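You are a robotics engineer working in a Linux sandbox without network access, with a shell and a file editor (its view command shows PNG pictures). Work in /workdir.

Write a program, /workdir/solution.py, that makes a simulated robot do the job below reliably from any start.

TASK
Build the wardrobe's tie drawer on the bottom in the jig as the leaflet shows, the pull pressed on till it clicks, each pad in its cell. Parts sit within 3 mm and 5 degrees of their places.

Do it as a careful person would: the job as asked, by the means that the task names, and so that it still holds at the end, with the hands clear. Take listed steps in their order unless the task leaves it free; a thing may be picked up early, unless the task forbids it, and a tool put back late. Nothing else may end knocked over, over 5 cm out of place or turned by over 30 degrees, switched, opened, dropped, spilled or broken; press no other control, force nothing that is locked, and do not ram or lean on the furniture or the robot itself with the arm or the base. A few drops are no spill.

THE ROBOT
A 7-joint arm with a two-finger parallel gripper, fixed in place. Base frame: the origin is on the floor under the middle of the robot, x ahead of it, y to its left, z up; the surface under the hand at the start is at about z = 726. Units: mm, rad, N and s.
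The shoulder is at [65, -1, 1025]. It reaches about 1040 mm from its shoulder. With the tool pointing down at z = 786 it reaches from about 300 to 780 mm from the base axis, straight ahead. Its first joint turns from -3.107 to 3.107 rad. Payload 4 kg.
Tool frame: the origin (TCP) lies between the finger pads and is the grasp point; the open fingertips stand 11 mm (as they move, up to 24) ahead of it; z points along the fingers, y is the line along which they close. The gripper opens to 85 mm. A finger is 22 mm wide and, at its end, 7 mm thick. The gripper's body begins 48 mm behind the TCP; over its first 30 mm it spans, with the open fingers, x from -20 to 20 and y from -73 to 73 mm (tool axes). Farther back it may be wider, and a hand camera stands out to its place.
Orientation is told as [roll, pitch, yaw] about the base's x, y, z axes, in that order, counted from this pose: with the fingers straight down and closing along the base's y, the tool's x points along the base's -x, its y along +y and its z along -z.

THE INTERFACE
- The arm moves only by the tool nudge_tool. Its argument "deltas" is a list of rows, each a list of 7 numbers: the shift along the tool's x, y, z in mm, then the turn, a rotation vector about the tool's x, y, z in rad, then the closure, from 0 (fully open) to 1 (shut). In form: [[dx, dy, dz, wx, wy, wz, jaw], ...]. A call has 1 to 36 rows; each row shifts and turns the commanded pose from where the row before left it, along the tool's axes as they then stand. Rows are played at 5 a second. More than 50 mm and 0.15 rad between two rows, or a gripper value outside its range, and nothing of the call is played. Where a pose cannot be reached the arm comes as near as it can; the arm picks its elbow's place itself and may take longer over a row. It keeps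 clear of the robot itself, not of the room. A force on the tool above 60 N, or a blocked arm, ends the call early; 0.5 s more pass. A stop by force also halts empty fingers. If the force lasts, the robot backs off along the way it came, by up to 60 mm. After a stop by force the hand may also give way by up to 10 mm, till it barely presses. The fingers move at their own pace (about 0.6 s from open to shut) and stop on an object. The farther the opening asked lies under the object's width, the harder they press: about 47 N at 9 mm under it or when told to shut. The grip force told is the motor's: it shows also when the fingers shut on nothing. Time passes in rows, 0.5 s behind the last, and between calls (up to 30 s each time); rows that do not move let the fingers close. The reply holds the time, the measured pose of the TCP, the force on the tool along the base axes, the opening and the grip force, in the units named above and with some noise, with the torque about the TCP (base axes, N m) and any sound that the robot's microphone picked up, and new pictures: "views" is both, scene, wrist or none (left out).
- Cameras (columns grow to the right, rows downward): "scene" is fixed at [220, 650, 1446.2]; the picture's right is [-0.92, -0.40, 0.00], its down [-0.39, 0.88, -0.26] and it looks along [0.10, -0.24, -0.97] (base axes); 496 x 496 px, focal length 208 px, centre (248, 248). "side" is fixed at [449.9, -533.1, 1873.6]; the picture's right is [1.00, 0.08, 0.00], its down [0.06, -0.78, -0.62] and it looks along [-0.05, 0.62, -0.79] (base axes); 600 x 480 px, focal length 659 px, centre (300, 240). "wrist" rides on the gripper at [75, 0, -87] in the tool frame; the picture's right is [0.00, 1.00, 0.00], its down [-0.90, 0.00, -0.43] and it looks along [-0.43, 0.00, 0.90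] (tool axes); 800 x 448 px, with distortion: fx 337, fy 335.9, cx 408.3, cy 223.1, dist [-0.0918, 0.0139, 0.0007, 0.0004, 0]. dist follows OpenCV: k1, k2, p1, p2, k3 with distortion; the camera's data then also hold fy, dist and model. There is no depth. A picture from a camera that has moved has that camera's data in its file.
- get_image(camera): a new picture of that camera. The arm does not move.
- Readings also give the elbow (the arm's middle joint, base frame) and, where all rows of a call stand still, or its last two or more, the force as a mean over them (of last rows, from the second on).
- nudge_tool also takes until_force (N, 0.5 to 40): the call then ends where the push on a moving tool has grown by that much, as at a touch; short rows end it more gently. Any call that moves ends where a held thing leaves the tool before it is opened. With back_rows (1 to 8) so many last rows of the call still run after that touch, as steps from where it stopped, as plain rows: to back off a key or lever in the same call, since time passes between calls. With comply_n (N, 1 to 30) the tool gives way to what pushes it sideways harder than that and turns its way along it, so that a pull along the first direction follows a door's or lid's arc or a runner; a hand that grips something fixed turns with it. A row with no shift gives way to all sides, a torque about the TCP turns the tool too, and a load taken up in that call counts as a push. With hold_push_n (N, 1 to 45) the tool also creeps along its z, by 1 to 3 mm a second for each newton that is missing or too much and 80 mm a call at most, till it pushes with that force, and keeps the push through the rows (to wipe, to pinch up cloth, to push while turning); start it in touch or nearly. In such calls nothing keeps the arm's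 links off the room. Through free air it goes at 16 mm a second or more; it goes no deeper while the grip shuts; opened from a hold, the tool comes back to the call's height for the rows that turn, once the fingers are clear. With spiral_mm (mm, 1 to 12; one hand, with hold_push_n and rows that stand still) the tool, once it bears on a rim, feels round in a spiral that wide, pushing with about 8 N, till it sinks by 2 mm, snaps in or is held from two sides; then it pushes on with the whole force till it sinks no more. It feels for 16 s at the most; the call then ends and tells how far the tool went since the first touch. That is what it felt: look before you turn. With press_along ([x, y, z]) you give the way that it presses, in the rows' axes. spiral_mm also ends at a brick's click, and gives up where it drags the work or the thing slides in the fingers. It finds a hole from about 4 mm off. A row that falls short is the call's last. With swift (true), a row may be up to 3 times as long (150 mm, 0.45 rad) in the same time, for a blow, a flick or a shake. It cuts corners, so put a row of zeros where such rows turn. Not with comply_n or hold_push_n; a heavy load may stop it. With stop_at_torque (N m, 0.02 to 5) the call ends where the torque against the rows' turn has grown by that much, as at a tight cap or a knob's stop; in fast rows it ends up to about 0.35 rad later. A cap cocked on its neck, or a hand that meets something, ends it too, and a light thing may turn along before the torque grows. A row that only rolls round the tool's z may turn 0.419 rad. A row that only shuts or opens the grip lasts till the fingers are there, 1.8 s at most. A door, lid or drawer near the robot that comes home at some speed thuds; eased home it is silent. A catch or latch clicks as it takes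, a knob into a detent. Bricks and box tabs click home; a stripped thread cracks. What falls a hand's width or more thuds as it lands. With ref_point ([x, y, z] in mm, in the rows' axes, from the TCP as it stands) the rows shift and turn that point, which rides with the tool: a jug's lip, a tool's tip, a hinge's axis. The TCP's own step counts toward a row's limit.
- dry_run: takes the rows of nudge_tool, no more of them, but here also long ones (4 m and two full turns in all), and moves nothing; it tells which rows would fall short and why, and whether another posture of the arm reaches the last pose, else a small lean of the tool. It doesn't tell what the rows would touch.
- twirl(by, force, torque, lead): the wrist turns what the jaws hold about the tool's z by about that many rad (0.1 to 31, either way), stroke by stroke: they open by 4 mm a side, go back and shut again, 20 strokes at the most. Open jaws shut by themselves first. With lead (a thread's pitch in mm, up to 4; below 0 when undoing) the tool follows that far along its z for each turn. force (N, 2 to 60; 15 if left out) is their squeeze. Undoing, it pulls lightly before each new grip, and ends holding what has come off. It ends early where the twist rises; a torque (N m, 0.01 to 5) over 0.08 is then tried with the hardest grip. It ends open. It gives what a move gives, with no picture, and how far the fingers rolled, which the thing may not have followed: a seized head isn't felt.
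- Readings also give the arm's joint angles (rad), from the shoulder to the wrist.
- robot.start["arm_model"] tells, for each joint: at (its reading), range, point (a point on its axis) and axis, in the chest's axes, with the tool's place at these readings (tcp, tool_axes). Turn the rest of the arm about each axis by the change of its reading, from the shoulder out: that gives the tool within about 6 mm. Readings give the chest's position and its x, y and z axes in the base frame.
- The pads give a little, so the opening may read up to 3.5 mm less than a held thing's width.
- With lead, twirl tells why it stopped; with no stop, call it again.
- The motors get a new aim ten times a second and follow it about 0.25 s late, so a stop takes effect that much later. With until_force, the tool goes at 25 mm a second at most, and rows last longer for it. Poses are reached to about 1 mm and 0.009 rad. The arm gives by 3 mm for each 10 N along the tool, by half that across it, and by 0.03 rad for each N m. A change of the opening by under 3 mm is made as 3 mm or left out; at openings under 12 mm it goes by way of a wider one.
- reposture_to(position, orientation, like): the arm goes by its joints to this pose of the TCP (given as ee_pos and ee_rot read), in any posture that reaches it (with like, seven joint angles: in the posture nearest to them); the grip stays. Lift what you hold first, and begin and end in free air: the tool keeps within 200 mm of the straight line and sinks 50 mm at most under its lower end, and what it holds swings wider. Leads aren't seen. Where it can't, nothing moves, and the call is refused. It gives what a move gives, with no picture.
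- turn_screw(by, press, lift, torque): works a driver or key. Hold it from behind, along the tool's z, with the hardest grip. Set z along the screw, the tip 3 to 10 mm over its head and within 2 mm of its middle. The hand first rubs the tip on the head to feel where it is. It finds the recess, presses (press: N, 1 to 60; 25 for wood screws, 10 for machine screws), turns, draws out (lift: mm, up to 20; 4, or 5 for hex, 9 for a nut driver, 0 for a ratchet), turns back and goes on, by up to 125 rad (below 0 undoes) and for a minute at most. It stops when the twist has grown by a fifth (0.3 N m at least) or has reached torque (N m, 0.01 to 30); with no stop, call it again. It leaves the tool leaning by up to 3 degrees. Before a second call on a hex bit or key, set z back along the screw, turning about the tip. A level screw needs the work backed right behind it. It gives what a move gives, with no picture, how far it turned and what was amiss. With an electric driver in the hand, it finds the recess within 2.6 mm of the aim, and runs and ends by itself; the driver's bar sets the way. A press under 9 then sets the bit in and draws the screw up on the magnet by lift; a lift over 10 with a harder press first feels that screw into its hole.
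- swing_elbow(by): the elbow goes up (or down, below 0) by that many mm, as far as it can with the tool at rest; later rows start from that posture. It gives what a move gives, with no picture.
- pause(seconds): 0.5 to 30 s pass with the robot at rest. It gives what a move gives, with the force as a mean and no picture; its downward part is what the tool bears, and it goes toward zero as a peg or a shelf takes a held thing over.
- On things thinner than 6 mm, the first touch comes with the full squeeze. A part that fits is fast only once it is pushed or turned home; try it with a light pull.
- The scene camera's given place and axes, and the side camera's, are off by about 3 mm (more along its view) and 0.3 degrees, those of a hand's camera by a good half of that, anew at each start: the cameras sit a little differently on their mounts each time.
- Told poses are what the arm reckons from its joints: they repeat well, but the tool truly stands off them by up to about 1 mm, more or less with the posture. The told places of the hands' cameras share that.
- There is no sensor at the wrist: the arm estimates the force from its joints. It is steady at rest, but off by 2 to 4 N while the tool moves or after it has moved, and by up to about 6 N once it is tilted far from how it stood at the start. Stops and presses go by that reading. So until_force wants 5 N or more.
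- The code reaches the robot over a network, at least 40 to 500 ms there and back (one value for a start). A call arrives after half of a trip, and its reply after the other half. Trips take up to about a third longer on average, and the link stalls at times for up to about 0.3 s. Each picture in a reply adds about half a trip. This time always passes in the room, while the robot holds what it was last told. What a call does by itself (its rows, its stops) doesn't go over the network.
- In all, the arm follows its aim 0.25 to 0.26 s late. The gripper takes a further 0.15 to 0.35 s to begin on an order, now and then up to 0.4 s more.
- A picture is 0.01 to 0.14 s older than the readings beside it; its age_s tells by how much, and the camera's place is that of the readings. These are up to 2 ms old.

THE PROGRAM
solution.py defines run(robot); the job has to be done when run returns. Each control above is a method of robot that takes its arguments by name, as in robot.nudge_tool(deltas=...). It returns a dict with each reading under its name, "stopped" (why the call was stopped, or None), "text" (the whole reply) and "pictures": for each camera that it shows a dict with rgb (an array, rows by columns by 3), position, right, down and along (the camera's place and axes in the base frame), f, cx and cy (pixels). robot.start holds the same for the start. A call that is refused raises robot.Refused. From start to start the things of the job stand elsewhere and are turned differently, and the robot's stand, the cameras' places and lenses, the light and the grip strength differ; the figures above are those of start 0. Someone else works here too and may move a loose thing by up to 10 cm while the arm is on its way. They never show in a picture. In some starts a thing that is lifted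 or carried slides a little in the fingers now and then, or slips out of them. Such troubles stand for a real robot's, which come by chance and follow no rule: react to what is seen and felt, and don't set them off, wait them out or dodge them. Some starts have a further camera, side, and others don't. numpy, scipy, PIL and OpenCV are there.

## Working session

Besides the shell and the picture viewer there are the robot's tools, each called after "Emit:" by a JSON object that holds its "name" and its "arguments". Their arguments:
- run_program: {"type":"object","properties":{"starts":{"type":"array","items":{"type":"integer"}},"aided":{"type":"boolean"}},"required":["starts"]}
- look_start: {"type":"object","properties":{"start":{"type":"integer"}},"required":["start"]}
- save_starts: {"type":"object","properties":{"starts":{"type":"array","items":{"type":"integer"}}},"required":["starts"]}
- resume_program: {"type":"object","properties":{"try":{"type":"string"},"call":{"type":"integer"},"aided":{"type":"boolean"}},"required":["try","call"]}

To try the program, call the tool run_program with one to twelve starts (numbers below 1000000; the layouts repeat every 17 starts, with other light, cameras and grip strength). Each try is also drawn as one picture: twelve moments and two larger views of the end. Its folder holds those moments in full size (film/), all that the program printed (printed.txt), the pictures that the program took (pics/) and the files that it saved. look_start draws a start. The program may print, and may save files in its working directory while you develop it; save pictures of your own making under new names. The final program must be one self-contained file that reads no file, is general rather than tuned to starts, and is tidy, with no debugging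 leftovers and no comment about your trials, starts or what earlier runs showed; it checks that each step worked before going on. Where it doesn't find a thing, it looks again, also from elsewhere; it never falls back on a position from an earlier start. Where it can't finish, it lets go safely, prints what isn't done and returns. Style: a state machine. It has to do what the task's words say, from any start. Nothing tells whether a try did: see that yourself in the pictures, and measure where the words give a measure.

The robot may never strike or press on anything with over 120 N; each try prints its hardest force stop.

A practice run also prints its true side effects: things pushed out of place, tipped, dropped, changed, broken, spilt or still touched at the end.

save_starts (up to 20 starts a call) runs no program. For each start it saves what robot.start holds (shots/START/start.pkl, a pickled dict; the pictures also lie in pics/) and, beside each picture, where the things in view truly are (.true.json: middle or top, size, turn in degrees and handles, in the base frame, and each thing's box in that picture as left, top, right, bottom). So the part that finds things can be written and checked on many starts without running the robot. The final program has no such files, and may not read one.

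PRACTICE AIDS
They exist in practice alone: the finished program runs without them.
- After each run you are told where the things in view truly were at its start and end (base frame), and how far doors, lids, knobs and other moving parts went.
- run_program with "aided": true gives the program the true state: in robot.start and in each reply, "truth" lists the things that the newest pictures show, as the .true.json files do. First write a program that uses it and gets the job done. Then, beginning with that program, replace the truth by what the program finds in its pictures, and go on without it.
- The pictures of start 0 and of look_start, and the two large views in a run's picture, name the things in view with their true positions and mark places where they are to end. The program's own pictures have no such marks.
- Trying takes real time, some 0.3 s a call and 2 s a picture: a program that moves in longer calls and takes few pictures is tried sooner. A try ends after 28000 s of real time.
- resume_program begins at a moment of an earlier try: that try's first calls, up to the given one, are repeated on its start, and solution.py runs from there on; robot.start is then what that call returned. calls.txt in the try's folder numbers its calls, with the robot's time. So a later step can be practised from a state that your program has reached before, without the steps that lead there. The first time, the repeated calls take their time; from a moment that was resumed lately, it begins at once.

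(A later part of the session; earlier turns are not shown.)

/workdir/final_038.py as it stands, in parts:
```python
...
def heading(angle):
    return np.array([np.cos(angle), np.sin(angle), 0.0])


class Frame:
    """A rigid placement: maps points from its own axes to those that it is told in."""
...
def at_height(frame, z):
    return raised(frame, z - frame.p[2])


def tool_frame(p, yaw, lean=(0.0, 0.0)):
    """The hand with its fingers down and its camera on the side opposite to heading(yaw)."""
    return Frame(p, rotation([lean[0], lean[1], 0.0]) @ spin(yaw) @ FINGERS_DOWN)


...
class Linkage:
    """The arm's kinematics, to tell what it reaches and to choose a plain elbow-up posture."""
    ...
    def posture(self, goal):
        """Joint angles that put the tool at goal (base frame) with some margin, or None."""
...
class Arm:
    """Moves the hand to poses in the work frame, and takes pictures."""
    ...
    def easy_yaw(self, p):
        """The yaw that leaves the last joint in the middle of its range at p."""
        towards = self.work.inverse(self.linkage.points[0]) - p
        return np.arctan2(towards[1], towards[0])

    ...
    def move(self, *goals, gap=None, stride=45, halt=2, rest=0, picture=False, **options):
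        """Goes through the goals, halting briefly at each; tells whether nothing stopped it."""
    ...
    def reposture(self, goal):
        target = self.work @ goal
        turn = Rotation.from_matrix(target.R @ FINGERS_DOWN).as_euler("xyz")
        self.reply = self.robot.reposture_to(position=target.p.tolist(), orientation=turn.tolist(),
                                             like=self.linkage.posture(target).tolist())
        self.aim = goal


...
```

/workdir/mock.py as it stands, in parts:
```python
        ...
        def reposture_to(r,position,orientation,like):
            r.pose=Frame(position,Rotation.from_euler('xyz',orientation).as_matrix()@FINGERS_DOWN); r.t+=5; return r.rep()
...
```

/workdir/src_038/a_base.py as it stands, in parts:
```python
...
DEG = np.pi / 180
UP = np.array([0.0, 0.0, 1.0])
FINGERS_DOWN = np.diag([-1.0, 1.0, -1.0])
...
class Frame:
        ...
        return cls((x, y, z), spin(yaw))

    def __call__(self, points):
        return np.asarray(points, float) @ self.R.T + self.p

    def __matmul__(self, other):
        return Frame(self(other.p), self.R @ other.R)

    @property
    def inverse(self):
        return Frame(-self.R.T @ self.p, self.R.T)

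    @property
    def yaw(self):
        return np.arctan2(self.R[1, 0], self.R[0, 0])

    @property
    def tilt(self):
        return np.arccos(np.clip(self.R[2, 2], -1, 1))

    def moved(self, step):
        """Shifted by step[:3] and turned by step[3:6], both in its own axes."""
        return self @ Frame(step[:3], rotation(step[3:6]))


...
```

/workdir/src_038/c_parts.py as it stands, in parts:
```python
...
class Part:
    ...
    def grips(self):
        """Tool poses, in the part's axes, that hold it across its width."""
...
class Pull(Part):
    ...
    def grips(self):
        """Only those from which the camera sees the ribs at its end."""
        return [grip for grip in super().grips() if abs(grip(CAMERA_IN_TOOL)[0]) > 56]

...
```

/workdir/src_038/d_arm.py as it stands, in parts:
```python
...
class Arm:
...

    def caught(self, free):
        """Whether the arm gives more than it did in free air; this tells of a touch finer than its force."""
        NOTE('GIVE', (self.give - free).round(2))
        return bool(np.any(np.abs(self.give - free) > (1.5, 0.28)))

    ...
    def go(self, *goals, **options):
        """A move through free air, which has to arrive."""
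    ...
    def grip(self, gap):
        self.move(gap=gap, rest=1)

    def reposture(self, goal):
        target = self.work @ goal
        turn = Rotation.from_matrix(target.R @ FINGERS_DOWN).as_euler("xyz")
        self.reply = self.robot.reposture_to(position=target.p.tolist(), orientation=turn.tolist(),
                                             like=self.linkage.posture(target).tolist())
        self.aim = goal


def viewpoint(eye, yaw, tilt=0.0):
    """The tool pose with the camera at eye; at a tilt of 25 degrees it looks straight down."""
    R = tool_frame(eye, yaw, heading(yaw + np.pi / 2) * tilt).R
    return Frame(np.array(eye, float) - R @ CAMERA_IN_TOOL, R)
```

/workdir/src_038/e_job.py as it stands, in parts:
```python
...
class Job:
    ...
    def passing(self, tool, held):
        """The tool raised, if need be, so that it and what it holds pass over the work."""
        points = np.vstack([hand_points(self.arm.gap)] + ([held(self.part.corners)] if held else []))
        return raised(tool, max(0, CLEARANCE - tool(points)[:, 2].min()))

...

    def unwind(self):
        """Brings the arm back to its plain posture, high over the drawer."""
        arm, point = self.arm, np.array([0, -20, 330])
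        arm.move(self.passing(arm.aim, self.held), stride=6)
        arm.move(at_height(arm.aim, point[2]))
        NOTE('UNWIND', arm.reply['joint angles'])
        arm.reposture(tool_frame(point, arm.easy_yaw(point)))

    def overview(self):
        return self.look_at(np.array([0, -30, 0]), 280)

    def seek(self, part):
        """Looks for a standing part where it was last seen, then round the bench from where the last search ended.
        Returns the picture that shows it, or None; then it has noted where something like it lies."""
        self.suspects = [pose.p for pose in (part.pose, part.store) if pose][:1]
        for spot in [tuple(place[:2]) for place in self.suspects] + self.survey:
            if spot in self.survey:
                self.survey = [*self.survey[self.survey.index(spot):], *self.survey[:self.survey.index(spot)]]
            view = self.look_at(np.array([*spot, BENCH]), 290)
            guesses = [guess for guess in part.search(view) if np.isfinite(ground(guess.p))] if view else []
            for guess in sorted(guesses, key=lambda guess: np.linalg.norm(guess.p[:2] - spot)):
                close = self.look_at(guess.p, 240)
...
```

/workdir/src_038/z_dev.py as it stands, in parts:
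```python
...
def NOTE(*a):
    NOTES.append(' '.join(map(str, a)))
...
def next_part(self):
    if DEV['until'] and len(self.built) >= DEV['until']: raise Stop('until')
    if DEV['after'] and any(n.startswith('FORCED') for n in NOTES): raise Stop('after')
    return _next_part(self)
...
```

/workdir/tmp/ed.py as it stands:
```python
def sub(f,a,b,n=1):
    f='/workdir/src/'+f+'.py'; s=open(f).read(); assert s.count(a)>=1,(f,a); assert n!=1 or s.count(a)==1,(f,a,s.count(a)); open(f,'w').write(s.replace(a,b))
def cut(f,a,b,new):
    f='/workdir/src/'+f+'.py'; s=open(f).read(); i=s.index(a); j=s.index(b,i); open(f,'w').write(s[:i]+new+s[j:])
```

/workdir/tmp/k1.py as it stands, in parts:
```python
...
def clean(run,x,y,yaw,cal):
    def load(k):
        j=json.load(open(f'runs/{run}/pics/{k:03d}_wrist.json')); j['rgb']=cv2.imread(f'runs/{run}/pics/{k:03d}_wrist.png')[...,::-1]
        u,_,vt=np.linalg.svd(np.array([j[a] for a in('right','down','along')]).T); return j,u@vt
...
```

```bash
cd /workdir && d=$(ls -d runs/038_start200); ls $d; sed -n 195,235p $d/calls.txt | cut -c1-330; cat $d/printed.txt | cut -c1-250; cat mkres.py; cat tmp/k1.py; cat src/z_dev.py
```

```text
calls.txt
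film
film.png
pics
printed.txt
solution.py
195 403.2 s nudge_tool
196 405.5 s nudge_tool
197 406.3 s nudge_tool
198 409.4 s nudge_tool
199 412.1 s nudge_tool
200 415.1 s nudge_tool
201 416.5 s nudge_tool
202 417.9 s nudge_tool
203 418.8 s nudge_tool
204 420.0 s nudge_tool
205 421.1 s nudge_tool
206 422.4 s nudge_tool
207 423.7 s nudge_tool
208 425.6 s nudge_tool
209 426.8 s nudge_tool
210 427.6 s nudge_tool
211 429.1 s nudge_tool
212 433.2 s nudge_tool
213 434.1 s nudge_tool
214 435.0 s nudge_tool
215 436.0 s nudge_tool
216 436.8 s nudge_tool
217 437.9 s nudge_tool
218 438.8 s nudge_tool
219 439.7 s nudge_tool
220 440.5 s nudge_tool
221 441.5 s nudge_tool
222 442.4 s nudge_tool
223 443.2 s nudge_tool
224 444.2 s nudge_tool
225 445.0 s nudge_tool
226 445.9 s nudge_tool
227 446.9 s nudge_tool
228 447.7 s nudge_tool
229 448.5 s nudge_tool
230 449.5 s nudge_tool
231 450.4 s nudge_tool
232 451.2 s nudge_tool
233 452.2 s nudge_tool
234 453.0 s nudge_tool
235 453.9 s nudge_tool
right side: the hand was stopped on its way (stopped in row 4: the held thing left the tool; the commanded pose is now the measured one)
right side: the hand was stopped on its way (stopped in row 28: the held thing left the tool; the commanded pose is now the measured one)
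back: the hand was stopped on its way (stopped in row 9: the held thing left the tool; the commanded pose is now the measured one)
back: the hand did not reach its place
back: it found no way there; nothing moved
back: it found no way there; nothing moved
back: it found no way there; nothing moved
back: it found no way there; nothing moved
back: it found no way there; nothing moved
back: it found no way there; nothing moved
back: it found no way there; nothing moved
back: it found no way there; nothing moved
back: it found no way there; nothing moved
back: it found no way there; nothing moved
back: it found no way there; nothing moved
back: it found no way there; nothing moved
back: it found no way there; nothing moved
back: it found no way there; nothing moved
back: it found no way there; nothing moved
back: it found no way there; nothing moved
back: the hand did not reach its place
Not done: back, near long divider, far long divider, left short divider, middle short divider, right short divider, pull, left watch cushion, middle watch cushion, right watch cushion, near ring pad, far ring pad
# usage: mkres.py TRY N "extra dev options" : builds solution.py to resume just before part N; prints the call number
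import sys,pickle,re,subprocess,numpy as np
t,n=sys.argv[1],int(sys.argv[2]); M=pickle.load(open(f'runs/{t}/views.pkl','rb'))[-1]
st=M.get('start') or pickle.load(open(f"shots/{t.split('start')[1]}/start.pkl",'rb'))
L=open(f'runs/{t}/notes.txt').read().split('\n'); i=[k for k,l in enumerate(L) if l.startswith('## next_part')][n]
clock=float(re.search(r't=([\d.]+)',[l for l in L[:i] if l.startswith('  t=')][-1]).group(1))
C=[l.split() for l in open(f'runs/{t}/calls.txt') if l[0].isdigit()]; call=min(C,key=lambda c:abs(float(c[1])-clock))
R=dict(n=n,work=[a.tolist() for a in M['work']],eye=[a.tolist() for a in M['eye']],start={k:st[k] for k in('arm_model','chest position','chest axes')})
subprocess.run(['./mk.sh',f'resume={R!r}, {sys.argv[3]}']); print(t,clock,call)
exec(open('tmp/h7.py').read().split("if __name__=='__main__':\n  for")[0])
def clean(run,x,y,yaw,cal):
    def load(k):
        j=json.load(open(f'runs/{run}/pics/{k:03d}_wrist.json')); j['rgb']=cv2.imread(f'runs/{run}/pics/{k:03d}_wrist.png')[...,::-1]
        u,_,vt=np.linalg.svd(np.array([j[a] for a in('right','down','along')]).T); return j,u@vt
    eye0=Frame(CAMERA_IN_TOOL,FINGERS_DOWN.T@load(0)[1]); S=[Frame.level(x,y,741,yaw*DEG),eye0]
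    def view(k):
        j,R=load(k); return View(j,S[0].inverse@Frame(j['position'],R)@eye0.inverse,S[1],85)
    jig,eye,share=calibrate([view(k) for k in cal],eye0); S[:]=S[0]@jig,eye; print('cal',fmt(jig),share)
    return view
if __name__=='__main__':
    view=clean('037_start194',396,403,-45,(5,7,8,9,11,12)); VERB[0]=1
    for k in (488,487):
      for p in kit()[:4]: p.in_place(view(k))
    VERB[0]=0
    view=clean('037_start191',361,368,-45,(5,7,8,10,11,13)); K=kit()
    for p in K[:6]: p.pose=p.home
    part=K[6]; others=K[:6]+K[7:9]; ims=[]
    for ks in ((307,308,309,310),(316,317,318,319),(328,329,330,331),(459,460,461,462),(509,510,511,512)):
        vs=[view(k) for k in ks]; c=vs[0].camera; spot=c.p-c.R[:,2]*c.p[2]/c.R[2,2]
        for half in (340,240):
            Sketch.HALF=half; P=part.locate(vs,spot,others); print(ks,spot.round(),half,'%.2f'%BEST[0],P and fmt(P[0]),P and round(P[0].tilt/DEG),flush=True)
            if half==340: ims.append(np.hstack([wire(v,part,P and P[0],sc=.6) for v in vs]))
    cv2.imwrite('tmp/o.png',np.vstack(ims))


import pickle, os, traceback
VIEWS, NOTES = [], []
RNG = np.random.default_rng(int.from_bytes(os.urandom(4), 'little'))
DEV = dict(dict(rough=0, drop={}, stop=(), resume=None, padoff=0, until=None, after=False, late=False), **DEV)
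ROUGH = RNG.random() < DEV['rough']
FIRST = {}
def PECK(job):
    p = np.array(PECKS[job.pecks % len(PECKS)], float)
    if ROUGH and job.part.name not in FIRST:
        FIRST[job.part.name] = 1
        k = RNG.integers(3); a = RNG.uniform(.7, 2.0) * RNG.choice([-1, 1])
        p = np.array([[a, 0, 0], [0, a, a], [0, a, 0] if RNG.random() < .5 else [0, 0, a]][k])
    NOTE('PECK', job.pecks, p.round(2))
    return p
def fmt(f):
    return '(%.2f %.2f %.2f | %.2f %.2f %.2f)' % (*f.p, *(Rotation.from_matrix(f.R).as_rotvec() / DEG))
def LOG(what, arm, extra):
    r = arm.reply
    if what == 'view':
        VIEWS.append(dict(pic={k: v for k, v in r['pictures']['wrist'].items() if k != 'rgb'}, opening=r['opening'], work=(arm.work.p, arm.work.R), eye=(arm.eye.p, arm.eye.R), tool=(arm.tool.p, arm.tool.R), clock=r['clock'], truth=r.get('truth'),
                          others=JOB[0].todo and [(p.name, p.pose.p, p.pose.R) for p in JOB[0].others()], start=START))
        NOTE('  view', len(VIEWS) - 1)
    else:
        t = arm.tool; y, l = yaw_and_lean(t.R)
        NOTE('  t=%.1f' % r['clock'], t.p.round(1), 'yaw %.1f' % (y / DEG), (l / DEG).round(1), 'off', (t.p - arm.aim.p).round(1), 'F', (arm.work.R.T @ r['wrist_force']).round(0), 'M', (arm.work.R.T @ r['torque']).round(2), 'op', r['opening'], r['grasp_force'], 'J', np.round(r['joint angles'][:3], 1), extra or '', (r['stopped'] or '')[:60],
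             *[k + ':' + str(r[k]) for k in r if k not in ('clock', 'ee_pos', 'ee_rot', 'wrist_force', 'torque', 'opening', 'grasp_force', 'joint angles', 'elbow', 'chest position', 'chest axes', 'stopped', 'text', 'pictures', 'truth', 'mean force', "joints allow a turn about the tool's z of")])
def NOTE(*a):
    NOTES.append(' '.join(map(str, a)))
class Stop(Exception): pass
class Proxy:
    """Practice only: lets go of the part in mid-carry, to see what the recovery makes of it."""
    def __init__(s, robot):
        s.robot, s.start, s.Refused, s.reposture_to, s.done, s.calls = robot, robot.start, robot.Refused, robot.reposture_to, set(), 0
        s.one = RNG.choice(DEV['drop']['one']) if 'one' in DEV['drop'] else None
    def nudge_tool(s, deltas, **k):
        job = JOB[0]; state = [n for n in NOTES[-40:] if n.startswith('##')][-1:] 
        s.calls += 1
        if s.calls > 4000: raise Stop('calls')
        if job.todo and job.held is not None and state and state[0].split()[1] in ('check_grip', 'lay_pad') and job.part.name not in s.done:
            s.done.add(job.part.name)
            if s.one == len(job.built) or RNG.random() < DEV['drop'].get(type(job.part).__name__, 0):
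                n = int(RNG.integers(1, max(2, len(deltas) - 2))); jaw = 1 - (job.width + 8) / 85
                if DEV['late'] and isinstance(job.part, Pad): n = max(1, len(deltas) - int(RNG.integers(4, 8)))
                NOTE('FORCED', job.part.name, n, len(deltas))
                deltas = [d if i < n else [*d[:6], jaw] for i, d in enumerate(deltas)][:n + 3]
                s.robot.nudge_tool(deltas=deltas, views='none')
                r = dict(s.robot.nudge_tool(deltas=[[0] * 6 + [1.0]] * 2, views='none')); r['stopped'] = 'forced: the held thing left the tool'
                return r
        return s.robot.nudge_tool(deltas=deltas, **k)
JOB, START = [], {}
_find_fallen, _landing, _next_part = Job.find_fallen, Job.landing, Job.next_part
def find_fallen(self):
    nxt = _find_fallen(self)
    if type(self.part).__name__ in DEV['stop'] and nxt != self.approach: raise Stop('fallen')
    return nxt
def landing(self, held):
    c, home, fall = _landing(self, held)
    if home and DEV['padoff'] and isinstance(self.part, Pad):
        home = Frame(home.p + [0, FIRST.setdefault('off' + self.part.name, RNG.choice([-1, 1]) * DEV['padoff']), 0], home.R)
    return c, home, fall
def next_part(self):
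    if DEV['until'] and len(self.built) >= DEV['until']: raise Stop('until')
    if DEV['after'] and any(n.startswith('FORCED') for n in NOTES): raise Stop('after')
    return _next_part(self)
Job.find_fallen, Job.landing, Job.next_part = find_fallen, landing, next_part
def run(robot):
    np.set_printoptions(suppress=True, linewidth=200)
    NOTE('ROUGH', ROUGH)
    try:
        proxy = Proxy(robot); R = DEV['resume']
        if R:
            NOTE(list(robot.start))
            proxy.start = {**R['start'], **robot.start, 'pictures': {'wrist': dict(right=[1, 0, 0], down=[0, 1, 0], along=[0, 0, 1])}}
        START.update({k: proxy.start[k] for k in ('arm_model', 'chest position', 'chest axes')})
        job = Job(proxy); JOB.append(job)
        if R:
            job.arm.work_in(Frame(*R['work'])); job.arm.eye = Frame(*R['eye'])
            job.built, job.todo = job.todo[:R['n']], job.todo[R['n']:]
            for p in job.built: p.pose = p.home
            job.find_jig = job.next_part
            if R.get('fallen'):
                job.next_part(); job.suspects = [np.array([*R['fallen'], 0])]; job.find_jig = job.find_fallen; job.arm.gap = 85
                job.part.left = Frame(job.suspects[0], job.part.pose.R if job.part.pose else np.eye(3))
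        job.run()
    except Stop as e:
        NOTE('STOP', e); print('stop', e)
    except Exception:
        NOTE(traceback.format_exc()); print(traceback.format_exc()[-600:])
    finally:
        pickle.dump(VIEWS, open('views.pkl', 'wb'))
        open('notes.txt', 'w').write('\n'.join(NOTES) + '\n')
```

```bash
cd /workdir && sed -n 160,212p runs/038_start200/calls.txt | tr '\n' ';'; echo; ls runs/038_start200/pics | grep wrist.png | tr '\n' ' '; cat mk.sh; cat > solution.py <<'EOF'
import numpy as np
def run(robot):
    s = robot.start
    for k in s:
        if k not in ('pictures', 'text'): print(k, s[k])
EOF
```

```text
160 332.1 s nudge_tool;161 333.5 s nudge_tool;162 335.0 s nudge_tool;163 336.4 s nudge_tool;164 337.9 s nudge_tool;165 338.7 s nudge_tool;166 339.5 s nudge_tool;167 340.4 s nudge_tool;168 341.2 s nudge_tool;169 342.1 s nudge_tool;170 342.9 s nudge_tool;171 343.7 s nudge_tool;172 346.0 s nudge_tool;173 347.6 s nudge_tool;174 348.7 s nudge_tool;175 349.9 s nudge_tool;176 350.9 s nudge_tool;177 355.0 s nudge_tool;178 357.9 s nudge_tool;179 359.1 s nudge_tool;180 360.9 s nudge_tool;181 362.1 s nudge_tool;182 363.0 s nudge_tool;183 364.5 s nudge_tool;184 366.7 s nudge_tool;185 367.6 s nudge_tool;186 368.9 s nudge_tool;187 369.9 s nudge_tool;188 373.0 s nudge_tool;189 374.8 s nudge_tool;190 377.2 s nudge_tool;191 378.9 s nudge_tool;192 396.5 s nudge_tool;193 399.6 s nudge_tool;194 400.8 s nudge_tool;195 403.2 s nudge_tool;196 405.5 s nudge_tool;197 406.3 s nudge_tool;198 409.4 s nudge_tool;199 412.1 s nudge_tool;200 415.1 s nudge_tool;201 416.5 s nudge_tool;202 417.9 s nudge_tool;203 418.8 s nudge_tool;204 420.0 s nudge_tool;205 421.1 s nudge_tool;206 422.4 s nudge_tool;207 423.7 s nudge_tool;208 425.6 s nudge_tool;209 426.8 s nudge_tool;210 427.6 s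 nudge_tool;211 429.1 s nudge_tool;212 433.2 s nudge_tool;
000_wrist.png 004_wrist.png 005_wrist.png 007_wrist.png 008_wrist.png 009_wrist.png 011_wrist.png 012_wrist.png 013_wrist.png 015_wrist.png 016_wrist.png 021_wrist.png 024_wrist.png 052_wrist.png 053_wrist.png 058_wrist.png 061_wrist.png 066_wrist.png 067_wrist.png 069_wrist.png 070_wrist.png 071_wrist.png 085_wrist.png 087_wrist.png 088_wrist.png 089_wrist.png 107_wrist.png 112_wrist.png 114_wrist.png 119_wrist.png 120_wrist.png 121_wrist.png 122_wrist.png 143_wrist.png 147_wrist.png 149_wrist.png 181_wrist.png 183_wrist.png 187_wrist.png 189_wrist.png 212_wrist.png 213_wrist.png 217_wrist.png 219_wrist.png 224_wrist.png 225_wrist.png 226_wrist.png 227_wrist.png 244_wrist.png 248_wrist.png 250_wrist.png 251_wrist.png 252_wrist.png #!/bin/bash
cd /workdir; (cat src/{a_base,b_vision,c_jig,c_parts,d_arm,e_job}.py; echo; echo "DEV = dict($1)"; cat src/z_dev.py) > solution.py; python -c "import ast;ast.parse(open('solution.py').read())"
```

Emit:
{"name": "resume_program", "arguments": {"try": "038_start200", "call": 212}}

```text
start 200: the program ran to its end; ended at 433 s after 0 calls; force stops 0; side effects: td back is still touched; picture: runs/039_start200/film.png
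truly, at the start (base frame, mm): drawer side middle [465.0, 210.0, 755.0], turned -90.0 degrees; drawer side middle [465.0, 260.0, 755.0], turned 90.0 degrees; beech drawer back middle [465.0, 310.0, 759.0], turned -180.0 degrees; walnut drawer front middle [465.0, 360.0, 765.0], turned -180.0 degrees; long divider middle [465.0, -190.0, 753.0], turned 0.0 degrees; long divider middle [465.0, -220.0, 753.0], turned 0.0 degrees; short divider middle [465.0, -250.0, 753.0], turned 0.0 degrees; short divider middle [465.0, -280.0, 753.0], turned 0.0 degrees; short divider middle [465.0, -310.0, 753.0], turned 0.0 degrees; watch cushion middle [518.0, -487.0, 737.0], turned -9.0 degrees; watch cushion middle [635.0, -293.0, 737.0], turned 91.0 degrees; watch cushion middle [355.0, -382.0, 737.0], turned -137.0 degrees; ring pad middle [754.0, -271.0, 735.0], turned 17.0 degrees; ring pad middle [655.0, -180.0, 735.0], turned -109.0 degrees; edge pull middle [645.0, 41.0, 725.0], turned -98.0 degrees; drawer bottom middle [465.0, 5.0, 736.0], turned -90.0 degrees
truly, at the end (base frame, mm): drawer side middle [465.0, 125.0, 761.0], turned -90.0 degrees; drawer side middle [465.0, -115.0, 761.0], turned 90.0 degrees; beech drawer back middle [518.0, 62.0, 850.0], turned -113.0 degrees; walnut drawer front middle [368.0, 5.0, 771.0], turned -90.0 degrees; long divider middle [465.0, -190.0, 753.0], turned 0.0 degrees; long divider middle [465.0, -218.0, 753.0], turned 0.0 degrees; short divider middle [465.0, -250.0, 753.0], turned 0.0 degrees; short divider middle [465.0, -280.0, 753.0], turned 0.0 degrees; short divider middle [465.0, -310.0, 753.0], turned 0.0 degrees; watch cushion middle [518.0, -487.0, 737.0], turned -9.0 degrees; watch cushion middle [635.0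, -293.0, 737.0], turned 91.0 degrees; watch cushion middle [355.0, -382.0, 737.0], turned -137.0 degrees; ring pad middle [754.0, -271.0, 735.0], turned 17.0 degrees; ring pad middle [655.0, -180.0, 735.0], turned -109.0 degrees; edge pull middle [645.0, 41.0, 725.0], turned -98.0 degrees; drawer bottom middle [465.0, 5.0, 736.0], turned -90.0 degrees
stopped None
clock 433.2
ee_pos [518.3, 62.7, 875.8]
ee_rot [0.005, -0.003, -1.971]
wrist_force [-0.4, -0.4, -1.8]
torque [0.19, -0.08, -0.06]
opening 11.9
grasp_force 42.2
joint angles [-0.456, 1.56, -2.054, 1.689, -1.639, -2.053, 3.061]
elbow [430.9, -197.9, 1035.0]
out of reach, approached as far as the arm can row 14 (row 14: joint 6, 7 at its end (1 is at the shoulder); short by 30.0 mm and 0.14 rad)
joints allow a turn about the tool's z of [6.283, 0.0]
chest position [0.1, 0.1, 1024.7]
chest axes [[1.0, 0.0, 0.0], [0.0, 1.0, 0.0], [0.0, 0.0, 1.0]]
arm_model {'at': [-0.00087, 0.22969, 0.42167, 1.55544, -0.09512, 1.37584, -2.71032], 'range': [[-3.05433, 3.05433], [-2.19911, 2.19911], [-3.05433, 3.05433], [0.03491, 2.53073], [-3.05433, 3.05433], [-2.04204, 2.04204], [-3.05433, 3.05433]], 'point': [[60.0, 0.0, -128.4], [60.0, -5.4, 0.0], [107.9, -11.8, 204.9], [158.3, -6.0, 409.1], [346.7, -85.7, 368.3], [441.2, -129.0, 347.9], [441.4, -128.9, 180.4]], 'axis': [[0.0, 0.0, 1.0], [0.0009, 1.0, 0.0], [-0.2277, 0.0002, -0.9737], [0.3994, 0.912, -0.0932], [-0.8914, 0.4101, 0.1929], [0.418, 0.9085, 0.0], [-0.0007, 0.0003, 1.0]], 'slides': [False, False, False, False, False, False, False], 'tcp': [441.5, -128.9, 38.4], 'tool_axes': [[-1.0, 0.0, -0.0007], [0.0, 1.0, -0.0003], [0.0007, -0.0003, -1.0]]}
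```

```bash
cd /workdir && cp solution.py tmp/probe.py && cp final_038.py solution.py && head -c 600 runs/038_start200/calls.txt; echo; tail -n 8 runs/038_start200/calls.txt; grep -v nudge_tool runs/038_start200/calls.txt; python - <<'EOF'
import json,glob
for f in sorted(glob.glob('runs/038_start200/pics/*_wrist.json'))[-16:]:
    j=json.load(open(f)); print(f[-14:], [round(x) for x in j['position']], {k:j[k] for k in j if k in('clock','time','t')})
EOF
cat runs/039_start200/calls.txt | tail -3; sed -n 335,362p src/e_job.py
```

```text
1 1.4 s nudge_tool
2 9.8 s reposture_to
3 10.7 s nudge_tool
4 14.9 s nudge_tool
5 16.3 s nudge_tool
6 19.6 s nudge_tool
7 21.1 s nudge_tool
8 24.4 s nudge_tool
9 25.8 s nudge_tool
10 29.7 s nudge_tool
11 32.5 s nudge_tool
12 35.5 s nudge_tool
13 36.7 s nudge_tool
14 38.5 s nudge_tool
15 40.0 s nudge_tool
16 40.9 s nudge_tool
17 42.3 s nudge_tool
18 44.6 s nudge_tool
19 45.6 s nudge_tool
20 47.1 s nudge_tool
21 48.4 s nudge_tool
22 49.9 s nudge_tool
23 51.3 s nudge_tool
24 52.7 s nudge_tool
25 54.2 s nudge_tool
26 55.6 s nudge_tool
27 57.1 s nudge_tool
28 57.9 s nudge_tool
29 58.8 s nudge_tool

260 476.2 s nudge_tool
261 477.1 s nudge_tool
262 477.9 s nudge_tool
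263 478.9 s nudge_tool
264 480.1 s nudge_tool
265 481.1 s nudge_tool
266 482.2 s nudge_tool
267 483.3 s nudge_tool
2 9.8 s reposture_to
183_wrist.json [540, 361, 944] {}
187_wrist.json [540, 361, 885] {}
189_wrist.json [394, 55, 975] {}
212_wrist.json [485, 6, 1017] {}
213_wrist.json [540, 310, 932] {}
217_wrist.json [540, 310, 872] {}
219_wrist.json [554, 178, 963] {}
224_wrist.json [472, 207, 1042] {}
225_wrist.json [379, 272, 1042] {}
226_wrist.json [468, 93, 1041] {}
227_wrist.json [535, 239, 1041] {}
244_wrist.json [541, 310, 933] {}
248_wrist.json [544, 310, 872] {}
250_wrist.json [548, 132, 963] {}
251_wrist.json [547, 132, 962] {}
252_wrist.json [547, 132, 962] {}
210 427.6 s nudge_tool
211 429.1 s nudge_tool
212 433.2 s nudge_tool
            self.troubles += 1
            return self.find_fallen if self.suspects else self.search
        self.suspects = []
        turn = round(wrap(part.pose.yaw - pose.yaw) / (np.pi / 2)) * np.pi / 2
        part.pose, self.grip = pose, Frame(R=spin(turn)) @ grip
        part.store = part.store if isinstance(part, Panel) else pose
        return self.grasp

    def draw_nearer(self):
        """Draws a low part that lies too far off for a good grip towards the robot."""
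        part, yaw = self.part, self.arm.easy_yaw(self.part.pose.p)
        if isinstance(part, Panel):
            raise Trouble("it cannot be reached")
        self.troubles += 1
        self.drag(part.pose.p, 40 * heading(yaw), yaw)
        return self.search

    def grasp(self):
        arm, part = self.arm, self.part
        tool = part.pose @ self.grip
        arm.go(raised(tool, part.depth + 8), stride=20)
        if not arm.lower(tool.p[2], 10) and arm.tool.p[2] > tool.p[2] + 3:
            raise Trouble("the fingers met something")
        self.width, self.upright = part.size[1], True
        arm.grip(0)
        arm.move(rest=1, picture=not isinstance(part, Pad))
        if not self.holding():
            raise Trouble("the fingers did not get it")
```

```bash
cd /workdir && python - <<'EOF'
src=open('final_038.py').read()
src=src[:src.index('def run(robot):\n    Job')]
import pickle
src+='''
def run(robot):
    s = dict(robot.start); s['pictures'] = {'wrist': dict(right=[1, 0, 0], down=[0, 1, 0], along=[0, 0, 1])}
    class P:
        start = s; Refused = robot.Refused; nudge_tool = robot.nudge_tool; reposture_to = robot.reposture_to
    arm = Arm(P); arm.gap = 0
    def say(w):
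        r = arm.reply; print(w, r['clock'], r['ee_pos'], r['ee_rot'], r['joint angles'], r['elbow'], r['opening'], r['stopped'], [(k, r[k]) for k in r if 'reach' in k or 'elbow' in k and k != 'elbow'])
    def tryre(w, goal):
        try:
            arm.reposture(goal); say(w + ' OK'); return True
        except robot.Refused as e:
            print(w, 'refused', e); return False
    say('start')
    arm.move(at_height(arm.aim, 1071)); say('up')
    for i in range(3):
        try:
            arm.reply = robot.swing_elbow(by=400); arm.aim = arm.tool; say('swing'); print(arm.reply['text'][:300])
        except robot.Refused as e:
            print('swing refused', e)
    p = arm.aim.p
    arm.move(tool_frame(p, arm.easy_yaw(p))); say('easy')
    for i in range(2):
        try:
            arm.reply = robot.swing_elbow(by=400); arm.aim = arm.tool; say('swing'); print(arm.reply['text'][:300])
        except robot.Refused as e:
            print('swing refused', e)
    p = np.array([445, 5, 1071.])
    tryre('drawer', tool_frame(p, arm.easy_yaw(p)))
'''
open('solution.py','w').write(src)
EOF
```

```text
(no output)
```

Emit:
{"name": "resume_program", "arguments": {"try": "038_start200", "call": 212}}

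```text
start 200: the program ran to its end; ended at 444 s after 8 calls; force stops 0; side effects: td back is still touched; picture: runs/040_start200/film.png
truly, at the start (base frame, mm): drawer side middle [465.0, 210.0, 755.0], turned -90.0 degrees; drawer side middle [465.0, 260.0, 755.0], turned 90.0 degrees; beech drawer back middle [465.0, 310.0, 759.0], turned -180.0 degrees; walnut drawer front middle [465.0, 360.0, 765.0], turned -180.0 degrees; long divider middle [465.0, -190.0, 753.0], turned 0.0 degrees; long divider middle [465.0, -220.0, 753.0], turned 0.0 degrees; short divider middle [465.0, -250.0, 753.0], turned 0.0 degrees; short divider middle [465.0, -280.0, 753.0], turned 0.0 degrees; short divider middle [465.0, -310.0, 753.0], turned 0.0 degrees; watch cushion middle [518.0, -487.0, 737.0], turned -9.0 degrees; watch cushion middle [635.0, -293.0, 737.0], turned 91.0 degrees; watch cushion middle [355.0, -382.0, 737.0], turned -137.0 degrees; ring pad middle [754.0, -271.0, 735.0], turned 17.0 degrees; ring pad middle [655.0, -180.0, 735.0], turned -109.0 degrees; edge pull middle [645.0, 41.0, 725.0], turned -98.0 degrees; drawer bottom middle [465.0, 5.0, 736.0], turned -90.0 degrees
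truly, at the end (base frame, mm): drawer side middle [465.0, 125.0, 761.0], turned -90.0 degrees; drawer side middle [465.0, -115.0, 761.0], turned 90.0 degrees; beech drawer back middle [515.0, 64.0, 898.0], turned -172.0 degrees; walnut drawer front middle [368.0, 5.0, 771.0], turned -90.0 degrees; long divider middle [465.0, -190.0, 753.0], turned 0.0 degrees; long divider middle [465.0, -218.0, 753.0], turned 0.0 degrees; short divider middle [465.0, -250.0, 753.0], turned 0.0 degrees; short divider middle [465.0, -280.0, 753.0], turned 0.0 degrees; short divider middle [465.0, -310.0, 753.0], turned 0.0 degrees; watch cushion middle [518.0, -487.0, 737.0], turned -9.0 degrees; watch cushion middle [635.0, -293.0, 737.0], turned 91.0 degrees; watch cushion middle [355.0, -382.0, 737.0], turned -137.0 degrees; ring pad middle [754.0, -271.0, 735.0], turned 17.0 degrees; ring pad middle [655.0, -180.0, 735.0], turned -109.0 degrees; edge pull middle [645.0, 41.0, 725.0], turned -98.0 degrees; drawer bottom middle [465.0, 5.0, 736.0], turned -90.0 degrees
16.1, 64.7, 924.2]
ee_rot: [0.005, -0.002, -1.981]
wrist_force: [-1.7, 0.8, -1.5]
torque: [-0.25, -0.3, -0.09]
opening: 11.9
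grasp_force: 42.1
joint angles: [-0.454, 1.445, -2.063, 1.628, -1.738, -2.053, 3.058]
elbow: [428.1, -196.0, 1082.9]
out of reach, approached as far as 
swing 436.2 [516.1, 64.7, 924.2] [0.005, -0.002, -1.981] [-0.454, 1.445, -2.063, 1.628, -1.738, -2.053, 3.058] [428.1, -196.0, 1082.9] 11.9 None [('out of reach, approached as far as the arm can', 'row 1')]
clock: 436.2
ee_pos: [516.1, 64.7, 924.2]
ee_rot: [0.005, -0.002, -1.981]
wrist_force: [-1.8, 0.9, -1.5]
torque: [-0.27, -0.31, -0.11]
opening: 11.9
grasp_force: 42.0
joint angles: [-0.454, 1.445, -2.063, 1.628, -1.738, -2.053, 3.058]
elbow: [428.1, -196.0, 1082.9]
out of reach, approached as far as
swing 437.1 [516.1, 64.7, 924.3] [0.005, -0.002, -1.981] [-0.454, 1.445, -2.063, 1.628, -1.738, -2.053, 3.058] [428.1, -196.0, 1082.9] 11.9 None [('out of reach, approached as far as the arm can', 'row 1')]
clock: 437.1
ee_pos: [516.1, 64.7, 924.3]
ee_rot: [0.005, -0.002, -1.981]
wrist_force: [-1.7, 1.0, -1.5]
torque: [-0.25, -0.3, -0.11]
opening: 11.9
grasp_force: 41.7
joint angles: [-0.454, 1.445, -2.063, 1.628, -1.738, -2.053, 3.058]
elbow: [428.1, -196.0, 1082.9]
out of reach, approached as far as 
easy 439.4 [516.3, 64.2, 924.0] [-0.002, 0.003, -3.002] [-0.562, 1.187, -1.73, 1.625, -1.963, -1.693, 2.161] [381.0, -216.9, 1187.9] 11.9 None []
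swing 442.9 [516.4, 64.5, 924.3] [0.0, 0.006, -2.998] [-0.096, 0.504, -0.349, 1.641, -2.948, -1.026, 2.971] [260.0, -25.0, 1393.9] 11.9 None [('out of reach, approached as far as the arm can', 'row 1')]
clock: 442.9
ee_pos: [516.4, 64.5, 924.3]
ee_rot: [0.0, 0.006, -2.998]
wrist_force: [-0.4, 0.0, -1.4]
torque: [-0.08, -0.01, -0.1]
opening: 11.9
grasp_force: 42.0
joint angles: [-0.096, 0.504, -0.349, 1.641, -2.948, -1.026, 2.971]
elbow: [260.0, -25.0, 1393.9]
out of reach, approached as far as the 
swing 443.8 [516.4, 64.3, 924.2] [0.0, 0.004, -2.998] [-0.098, 0.504, -0.351, 1.641, -2.946, -1.026, 2.971] [260.0, -25.0, 1393.9] 11.9 None [('out of reach, approached as far as the arm can', 'row 1')]
clock: 443.8
ee_pos: [516.4, 64.3, 924.2]
ee_rot: [0.0, 0.004, -2.998]
wrist_force: [-0.4, -0.1, -1.4]
torque: [-0.07, -0.01, -0.07]
opening: 11.9
grasp_force: 42.2
joint angles: [-0.098, 0.504, -0.351, 1.641, -2.946, -1.026, 2.971]
elbow: [260.0, -25.0, 1393.9]
out of reach, approached as far as th
drawer refused it found no way there; nothing moved
```

```bash
cd /workdir && cp solution.py tmp/probe2.py && cp final_038.py solution.py
```

```text
(no output)
```

```bash
cd /workdir && cmp solution.py final_038.py && echo same && cut -c1-260 runs/040_start200/printed.txt | grep -E '^(start|up|swing|easy|drawer)'
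```

```text
same
start 433.2 [518.3, 62.7, 875.8] [0.005, -0.003, -1.971] [-0.456, 1.56, -2.054, 1.689, -1.639, -2.053, 3.061] [430.9, -197.9, 1035.0] 11.9 None [('out of reach, approached as far as the arm can', 'row 14 (row 14: joint 6, 7 at its end (1 is at the shoulder); s
up 434.3 [516.2, 64.8, 924.7] [0.005, -0.002, -1.981] [-0.454, 1.443, -2.063, 1.628, -1.738, -2.053, 3.058] [427.9, -196.3, 1083.9] 11.9 None [('out of reach, approached as far as the arm can', 'row 2 (row 2: joint 6, 7 at its end (1 is at the shoulder); short
swing 435.3 [516.1, 64.7, 924.2] [0.005, -0.002, -1.981] [-0.454, 1.445, -2.063, 1.628, -1.738, -2.053, 3.058] [428.1, -196.0, 1082.9] 11.9 None [('out of reach, approached as far as the arm can', 'row 1')]
swing 436.2 [516.1, 64.7, 924.2] [0.005, -0.002, -1.981] [-0.454, 1.445, -2.063, 1.628, -1.738, -2.053, 3.058] [428.1, -196.0, 1082.9] 11.9 None [('out of reach, approached as far as the arm can', 'row 1')]
swing 437.1 [516.1, 64.7, 924.3] [0.005, -0.002, -1.981] [-0.454, 1.445, -2.063, 1.628, -1.738, -2.053, 3.058] [428.1, -196.0, 1082.9] 11.9 None [('out of reach, approached as far as the arm can', 'row 1')]
easy 439.4 [516.3, 64.2, 924.0] [-0.002, 0.003, -3.002] [-0.562, 1.187, -1.73, 1.625, -1.963, -1.693, 2.161] [381.0, -216.9, 1187.9] 11.9 None []
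swing 442.9 [516.4, 64.5, 924.3] [0.0, 0.006, -2.998] [-0.096, 0.504, -0.349, 1.641, -2.948, -1.026, 2.971] [260.0, -25.0, 1393.9] 11.9 None [('out of reach, approached as far as the arm can', 'row 1')]
swing 443.8 [516.4, 64.3, 924.2] [0.0, 0.004, -2.998] [-0.098, 0.504, -0.351, 1.641, -2.946, -1.026, 2.971] [260.0, -25.0, 1393.9] 11.9 None [('out of reach, approached as far as the arm can', 'row 1')]
drawer refused it found no way there; nothing moved
```

```bash
cd /workdir && grep -n "LEAFLET\|leaflet" src/c_*.py src/a_base.py | head -20; grep -n "def tool_frame" -A8 src/a_base.py; cat tmp/ed.py
python - <<'EOF'
exec(open('tmp/ed.py').read())
EOF
cat > tmp/k2.py <<'EOF'
exec(open('tmp/k1.py').read().split("if __name__=='__main__':\n    view")[0].replace("    return view","    return view,S"))
view,S=clean('038_start200',465,5,-90,(5,7,8,9,11,12,13))
import pickle; pickle.dump(dict(work=[S[0].p.tolist(),S[0].R.tolist()],eye=[S[1].p.tolist(),S[1].R.tolist()]),open('tmp/w200.pkl','wb')); print(fmt(S[0]))
EOF
timeout 200 python tmp/k2.py
```

```text
src/c_jig.py:85:def leaflet_height(y):
src/c_jig.py:113:        leaflets = leaflet_height(points[..., 1])
src/c_jig.py:114:        shaded = np.maximum.accumulate(~free & (leaflets > BENCH + 25), 0) & ~own
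src/c_jig.py:115:        height = np.maximum(np.where(shaded, leaflets, BENCH), np.where(seen & ~free & ~known, BENCH + 35, BENCH))
src/c_jig.py:119:        height = leaflet_height(points[:, 1])
src/c_parts.py:442:    """The parts in the leaflet's order, with their places in the drawer: x, y, top, yaw."""
84:def tool_frame(p, yaw, lean=(0.0, 0.0)):
85-    """The hand with its fingers down and its camera on the side opposite to heading(yaw)."""
86-    return Frame(p, rotation([lean[0], lean[1], 0.0]) @ spin(yaw) @ FINGERS_DOWN)
87-
88-
89-def yaw_and_lean(R):
90-    axis = np.cross(-UP, R[:, 2])
91-    lean = axis * np.arctan2(np.linalg.norm(axis), -R[2, 2]) / max(np.linalg.norm(axis), 1e-12)
92-    upright = rotation(-lean) @ R @ FINGERS_DOWN
def sub(f,a,b,n=1):
    f='/workdir/src/'+f+'.py'; s=open(f).read(); assert s.count(a)>=1,(f,a); assert n!=1 or s.count(a)==1,(f,a,s.count(a)); open(f,'w').write(s.replace(a,b))
def cut(f,a,b,new):
    f='/workdir/src/'+f+'.py'; s=open(f).read(); i=s.index(a); j=s.index(b,i); open(f,'w').write(s[:i]+new+s[j:])
cal (0.10 1.21 0.87 | 0.00 0.00 -0.09) 0.9949874686716792
(466.21 4.90 741.87 | -0.00 -0.00 -90.09)
```

```bash
cd /workdir && sed -n 83,90p src/c_jig.py; cat > tmp/k3.py <<'EOF'
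import pickle,glob
src=open('final_038.py').read(); exec(src)
st=pickle.load(open(sorted(glob.glob('shots/*/start.pkl'))[0],'rb')); L=Linkage(st)
import json
R=set()
for f in glob.glob('shots/*/pics/000_scene.true.json')+glob.glob('shots/*/*scene*.true.json'):
    j=json.load(open(f)); j=j if isinstance(j,list) else j.get('things',j)
    for t in j:
        if 'bottom' in str(t): R.add(round(np.hypot(*(t.get('middle') or t.get('top'))[:2])))
print(sorted(R))
for r in (430,465,540,580):
  for piv in (0,150):
    row=[]
    for lean in np.radians((0,20,30,40,50,60)):
        Rm=tool_frame((0,0,0),np.pi,heading(np.pi*1.5)*lean).R
        p=np.array([r-20,0,1071.+piv])+Rm[:,2]*piv
        q=L.posture(Frame(p,Rm)); row.append(None if q is None else (round(q[3],2),round(q[5],2)))
    print(r,piv,[x and tuple(map(float,x)) for x in row])
EOF
python tmp/k3.py
```

```text
def leaflet_height(y):
    """Leaflets lean back on their stands along the far side of the bench."""
    return BENCH + np.clip((y - 218) * 2.0, 0, 270)


class Room:Traceback (most recent call last):
  File "/workdir/tmp/k3.py", line 9, in <module>
    if 'bottom' in str(t): R.add(round(np.hypot(*(t.get('middle') or t.get('top'))[:2])))
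                                                 ~~~~~~~~~~~~~~~~~~~~~~~~~~~~~~~~~^^^^
TypeError: 'NoneType' object is not subscriptable
```

```bash
cd /workdir && python - <<'EOF'
s=open('tmp/k3.py').read(); i=s.index('import json'); j=s.index('for r in (430'); open('tmp/k3.py','w').write(s[:i]+s[j:])
EOF
python tmp/k3.py
```

```text
430 0 [(1.67, 1.37), (1.97, 0.97), (2.12, 0.75), (2.28, 0.51), (2.45, 0.23), None]
430 150 [(1.67, 1.37), (1.83, 0.98), (1.92, 0.77), (2.01, 0.55), (2.11, 0.32), None]
465 0 [(1.58, 1.38), (1.9, 0.95), (2.06, 0.72), (2.23, 0.46), None, None]
465 150 [(1.58, 1.38), (1.75, 0.98), (1.84, 0.77), (1.94, 0.54), (2.03, 0.3), None]
540 0 [(1.33, 1.45), (1.71, 0.96), (1.89, 0.7), (2.07, 0.42), None, None]
540 150 [(1.33, 1.45), (1.54, 1.02), (1.65, 0.79), (1.75, 0.55), (1.85, 0.31), None]
580 0 [(1.18, 1.5), (1.6, 0.98), (1.79, 0.71), (1.98, 0.42), None, None]
580 150 [(1.18, 1.5), (1.41, 1.05), (1.52, 0.82), (1.63, 0.58), (1.74, 0.33), None]
```

```bash
cd /workdir && python - <<'EOF'
exec(open('tmp/ed.py').read())
cut('d_arm','''    @property
    def wound(self):''','''    def caught(''','''    @property
    def flipped(self):
        """Whether the wrist is bent the other way round, in which its joints soon run into their ends."""
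        return self.reply["joint angles"][5] < 0

    @property
    def wound(self):
        """Whether the wrist has flipped, or the upper arm has twisted far."""
        return self.flipped or abs(self.reply["joint angles"][2]) > 1.3

''')
cut('d_arm','''    def reposture(self, goal):''','''def viewpoint''','''    def reposture(self, goal, flipped=False):
        """Goes by the joints to goal, in the plain posture or in its twin with the wrist flipped."""
        target = self.work @ goal
        turn = Rotation.from_matrix(target.R @ FINGERS_DOWN).as_euler("xyz")
        like = self.linkage.posture(target)
        if flipped:
            like[4:] = np.copysign((3, like[5], 3), self.reply["joint angles"][4:])
        self.reply = self.robot.reposture_to(position=target.p.tolist(), orientation=turn.tolist(), like=like.tolist())
        self.aim = goal


''')
cut('e_job','''    def unwind(self):''','''    def overview(''','''    def unwind(self):
        """Brings the arm back to its plain posture, high over the drawer, by the first way that it accepts.
        A flipped wrist turns back only while the hand leans nearly into line with the forearm."""
        arm, point = self.arm, np.array([0, -20, 330])
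        yaw = arm.easy_yaw(point)
        upright = tool_frame(point, yaw)
        leaning = tool_frame(point + 50 * UP - 110 * heading(yaw), yaw, heading(yaw + np.pi / 2) * 48 * DEG)
        arm.move(self.passing(arm.aim, self.held), stride=6)
        arm.move(at_height(arm.aim, point[2]))
        arm.aim = arm.tool
        NOTE('UNWIND', arm.reply['joint angles'])
        for goal, flipped in ((upright, False), (leaning, False), (leaning, True), (leaning, False)):
            with suppress(arm.robot.Refused):
                arm.reposture(goal, flipped)
            NOTE('TRIED', goal is leaning, flipped, arm.reply['joint angles'], arm.reply['clock'])
            if not arm.wound:
                break
        arm.move(upright)
        arm.aim = arm.tool

''')
s=open('src/z_dev.py').read()
s=s.replace('''            if R.get('fallen'):''','''            if R.get('held'):
                job.next_part(); p = job.part; job.arm.gap = 0; job.width = p.size[1]
                job.grip = min(p.grips(), key=lambda g: np.linalg.norm(g.p[:2]) + 50 * (1 + g.R[2, 2])); job.held = job.seen = job.grip.inverse; job.find_jig = job.recover
            if R.get('fallen'):''')
open('src/z_dev.py','w').write(s)
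EOF
head -20 src/a_base.py; grep -n "def grips" -A14 src/c_parts.py | head -40
```

```text
"""Builds the wardrobe's tie drawer in its jig, guided by the wrist camera.

Lengths are in mm. Once the jig is found, all places are told in its frame: the origin is the
middle of the drawer bottom's top face, x runs to the right and y towards the drawer's back.
"""
from copy import copy
from dataclasses import dataclass
from itertools import permutations, product

import cv2
import numpy as np
from scipy.ndimage import distance_transform_edt, gaussian_filter1d, map_coordinates, maximum_filter1d
from scipy.spatial.transform import Rotation

# ---------------------------------------------------------------- geometry

DEG = np.pi / 180
UP = np.array([0.0, 0.0, 1.0])
FINGERS_DOWN = np.diag([-1.0, 1.0, -1.0])
CAMERA_IN_TOOL = np.array([75.0, 0.0, -87.0])
75:    def grips(self):
76-        """Tool poses, in the part's axes, that hold it across its width."""
77-        for side, lean, roll in product(range(self.sides), np.radians(self.leans), np.radians(self.rolls)):
78-            yaw = 2 * np.pi * side / self.sides
79-            R = spin(yaw) @ rotation([roll, 0, 0]) @ rotation([0, lean, 0]) @ FINGERS_DOWN
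80-            depth = self.depth - 11 * abs(np.sin(lean)) - self.size[1] / 2 * abs(np.sin(roll))
81-            tips = -heading(yaw) * (self.grip_at + self.depth / 2 * np.tan(lean)) - UP * depth
82-            yield Frame(tips - R[:, 2] * fingertip(self.size[1]), R)
83-
84-    def extent(self, direction):
85-        """How far it reaches from its middle that way."""
86-        return np.min(np.divide(self.size, 2) / np.maximum(np.abs(self.pose.R.T @ direction), 1e-6))
87-
88-    def takes(self):
89-        """The ways to take it from above however it lies."""
--
277:    def grips(self):
278-        """Only those from which the camera sees the ribs at its end."""
279-        return [grip for grip in super().grips() if abs(grip(CAMERA_IN_TOOL)[0]) > 56]
280-
281-    def topples(self, tilt):
282-        """Above 0 if it may not come to rest the right way up, when let go at that tilt."""
283-        return 2 * (tilt - 78) if tilt > 78 else tilt / 20
284-
285-    def boxes(self, sketch):
286-        """Its outline is not that of a box, so the rough placements have to do."""
287-        return sketch.guesses()
288-
289-    def likeness(self, sketch, pose):
290-        """It is whiter than the bench and the wood."""
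291-        face = pose(self.middle + np.array(list(product((-35, -12, 12, 35), (-9, 0, 9), [0]))))
```

```bash
cd /workdir && python - <<'EOF'
exec(open('tmp/ed.py').read())
sub('e_job','''            if not arm.wound:
                break
        arm.move(upright)
        arm.aim = arm.tool
''','''            if not arm.wound:
                arm.go(upright)
                return
''')
sub('a_base','from copy import copy\n','from contextlib import suppress\nfrom copy import copy\n')
import pickle,subprocess
R=pickle.load(open('tmp/w200.pkl','rb')); R.update(n=3,start={},held=1)
subprocess.run(['./mk.sh',f'resume={R!r}, until=4'])
EOF
sed -n 442,467p src/c_parts.py
```

```text
    """The parts in the leaflet's order, with their places in the drawer: x, y, top, yaw."""
    side = dict(size=(179, 12, 48), entry=(7, 2), joint=70, grooves=[(-31, 7), (31, 7)], grip_at=18, tail=6.5,
                trestle=(179, 0, 30, 180))
    wall = dict(entry=(48, 40), joint=120, grooves=[(-120, 9.5), (-58.5, 7), (0, 7), (58.5, 7), (120, 9.5)])
    long = dict(size=(235, 6, 36), entry=(48, 40), joint=117, notches=[(-58.5, 9), (0, 9), (58.5, 9)])
    short = dict(size=(187, 6, 36), entry=(60, 40), joint=93, slits=[(-31, 7), (31, 7)], grip_at=13)
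    return [
        Panel("left side", home=(-120, 0, 48, -90), rack=(-205, -90), **side),
        Panel("right side", home=(120, 0, 48, 90), rack=(-255, 90), **side),
        Panel("front", (276, 12, 60), home=(0, -96, 60, 0), rack=(-355, -90), recess=45.5,
              trestle=(-215, 0, COMB_TOP, 0), **wall),
        Panel("back", (276, 12, 48), home=(0, 96, 48, 180), rack=(-305, -90), **wall),
        Panel("near long divider", home=(0, -31, 36, 0), rack=(195, 90), **long),
        Panel("far long divider", home=(0, 31, 36, 0), rack=(225, 90), **long),
        Panel("left short divider", home=(-58.5, 0, 36, 90), rack=(255, 90), **short),
        Panel("middle short divider", home=(0, 0, 36, 90), rack=(285, 90), **short),
        Panel("right short divider", home=(58.5, 0, 36, 90), rack=(315, 90), **short),
        Pull("pull", (90, 34, 11), (0, -104.8, 60, 0)),
        Pad("left watch cushion", (-87.75, -62), ribbed=False),
        Pad("middle watch cushion", (-29.25, -62), ribbed=False),
        Pad("right watch cushion", (29.25, -62), ribbed=False),
        Pad("near ring pad", (87.75, 0), ribbed=True),
        Pad("far ring pad", (87.75, 62), ribbed=True),
    ]
```

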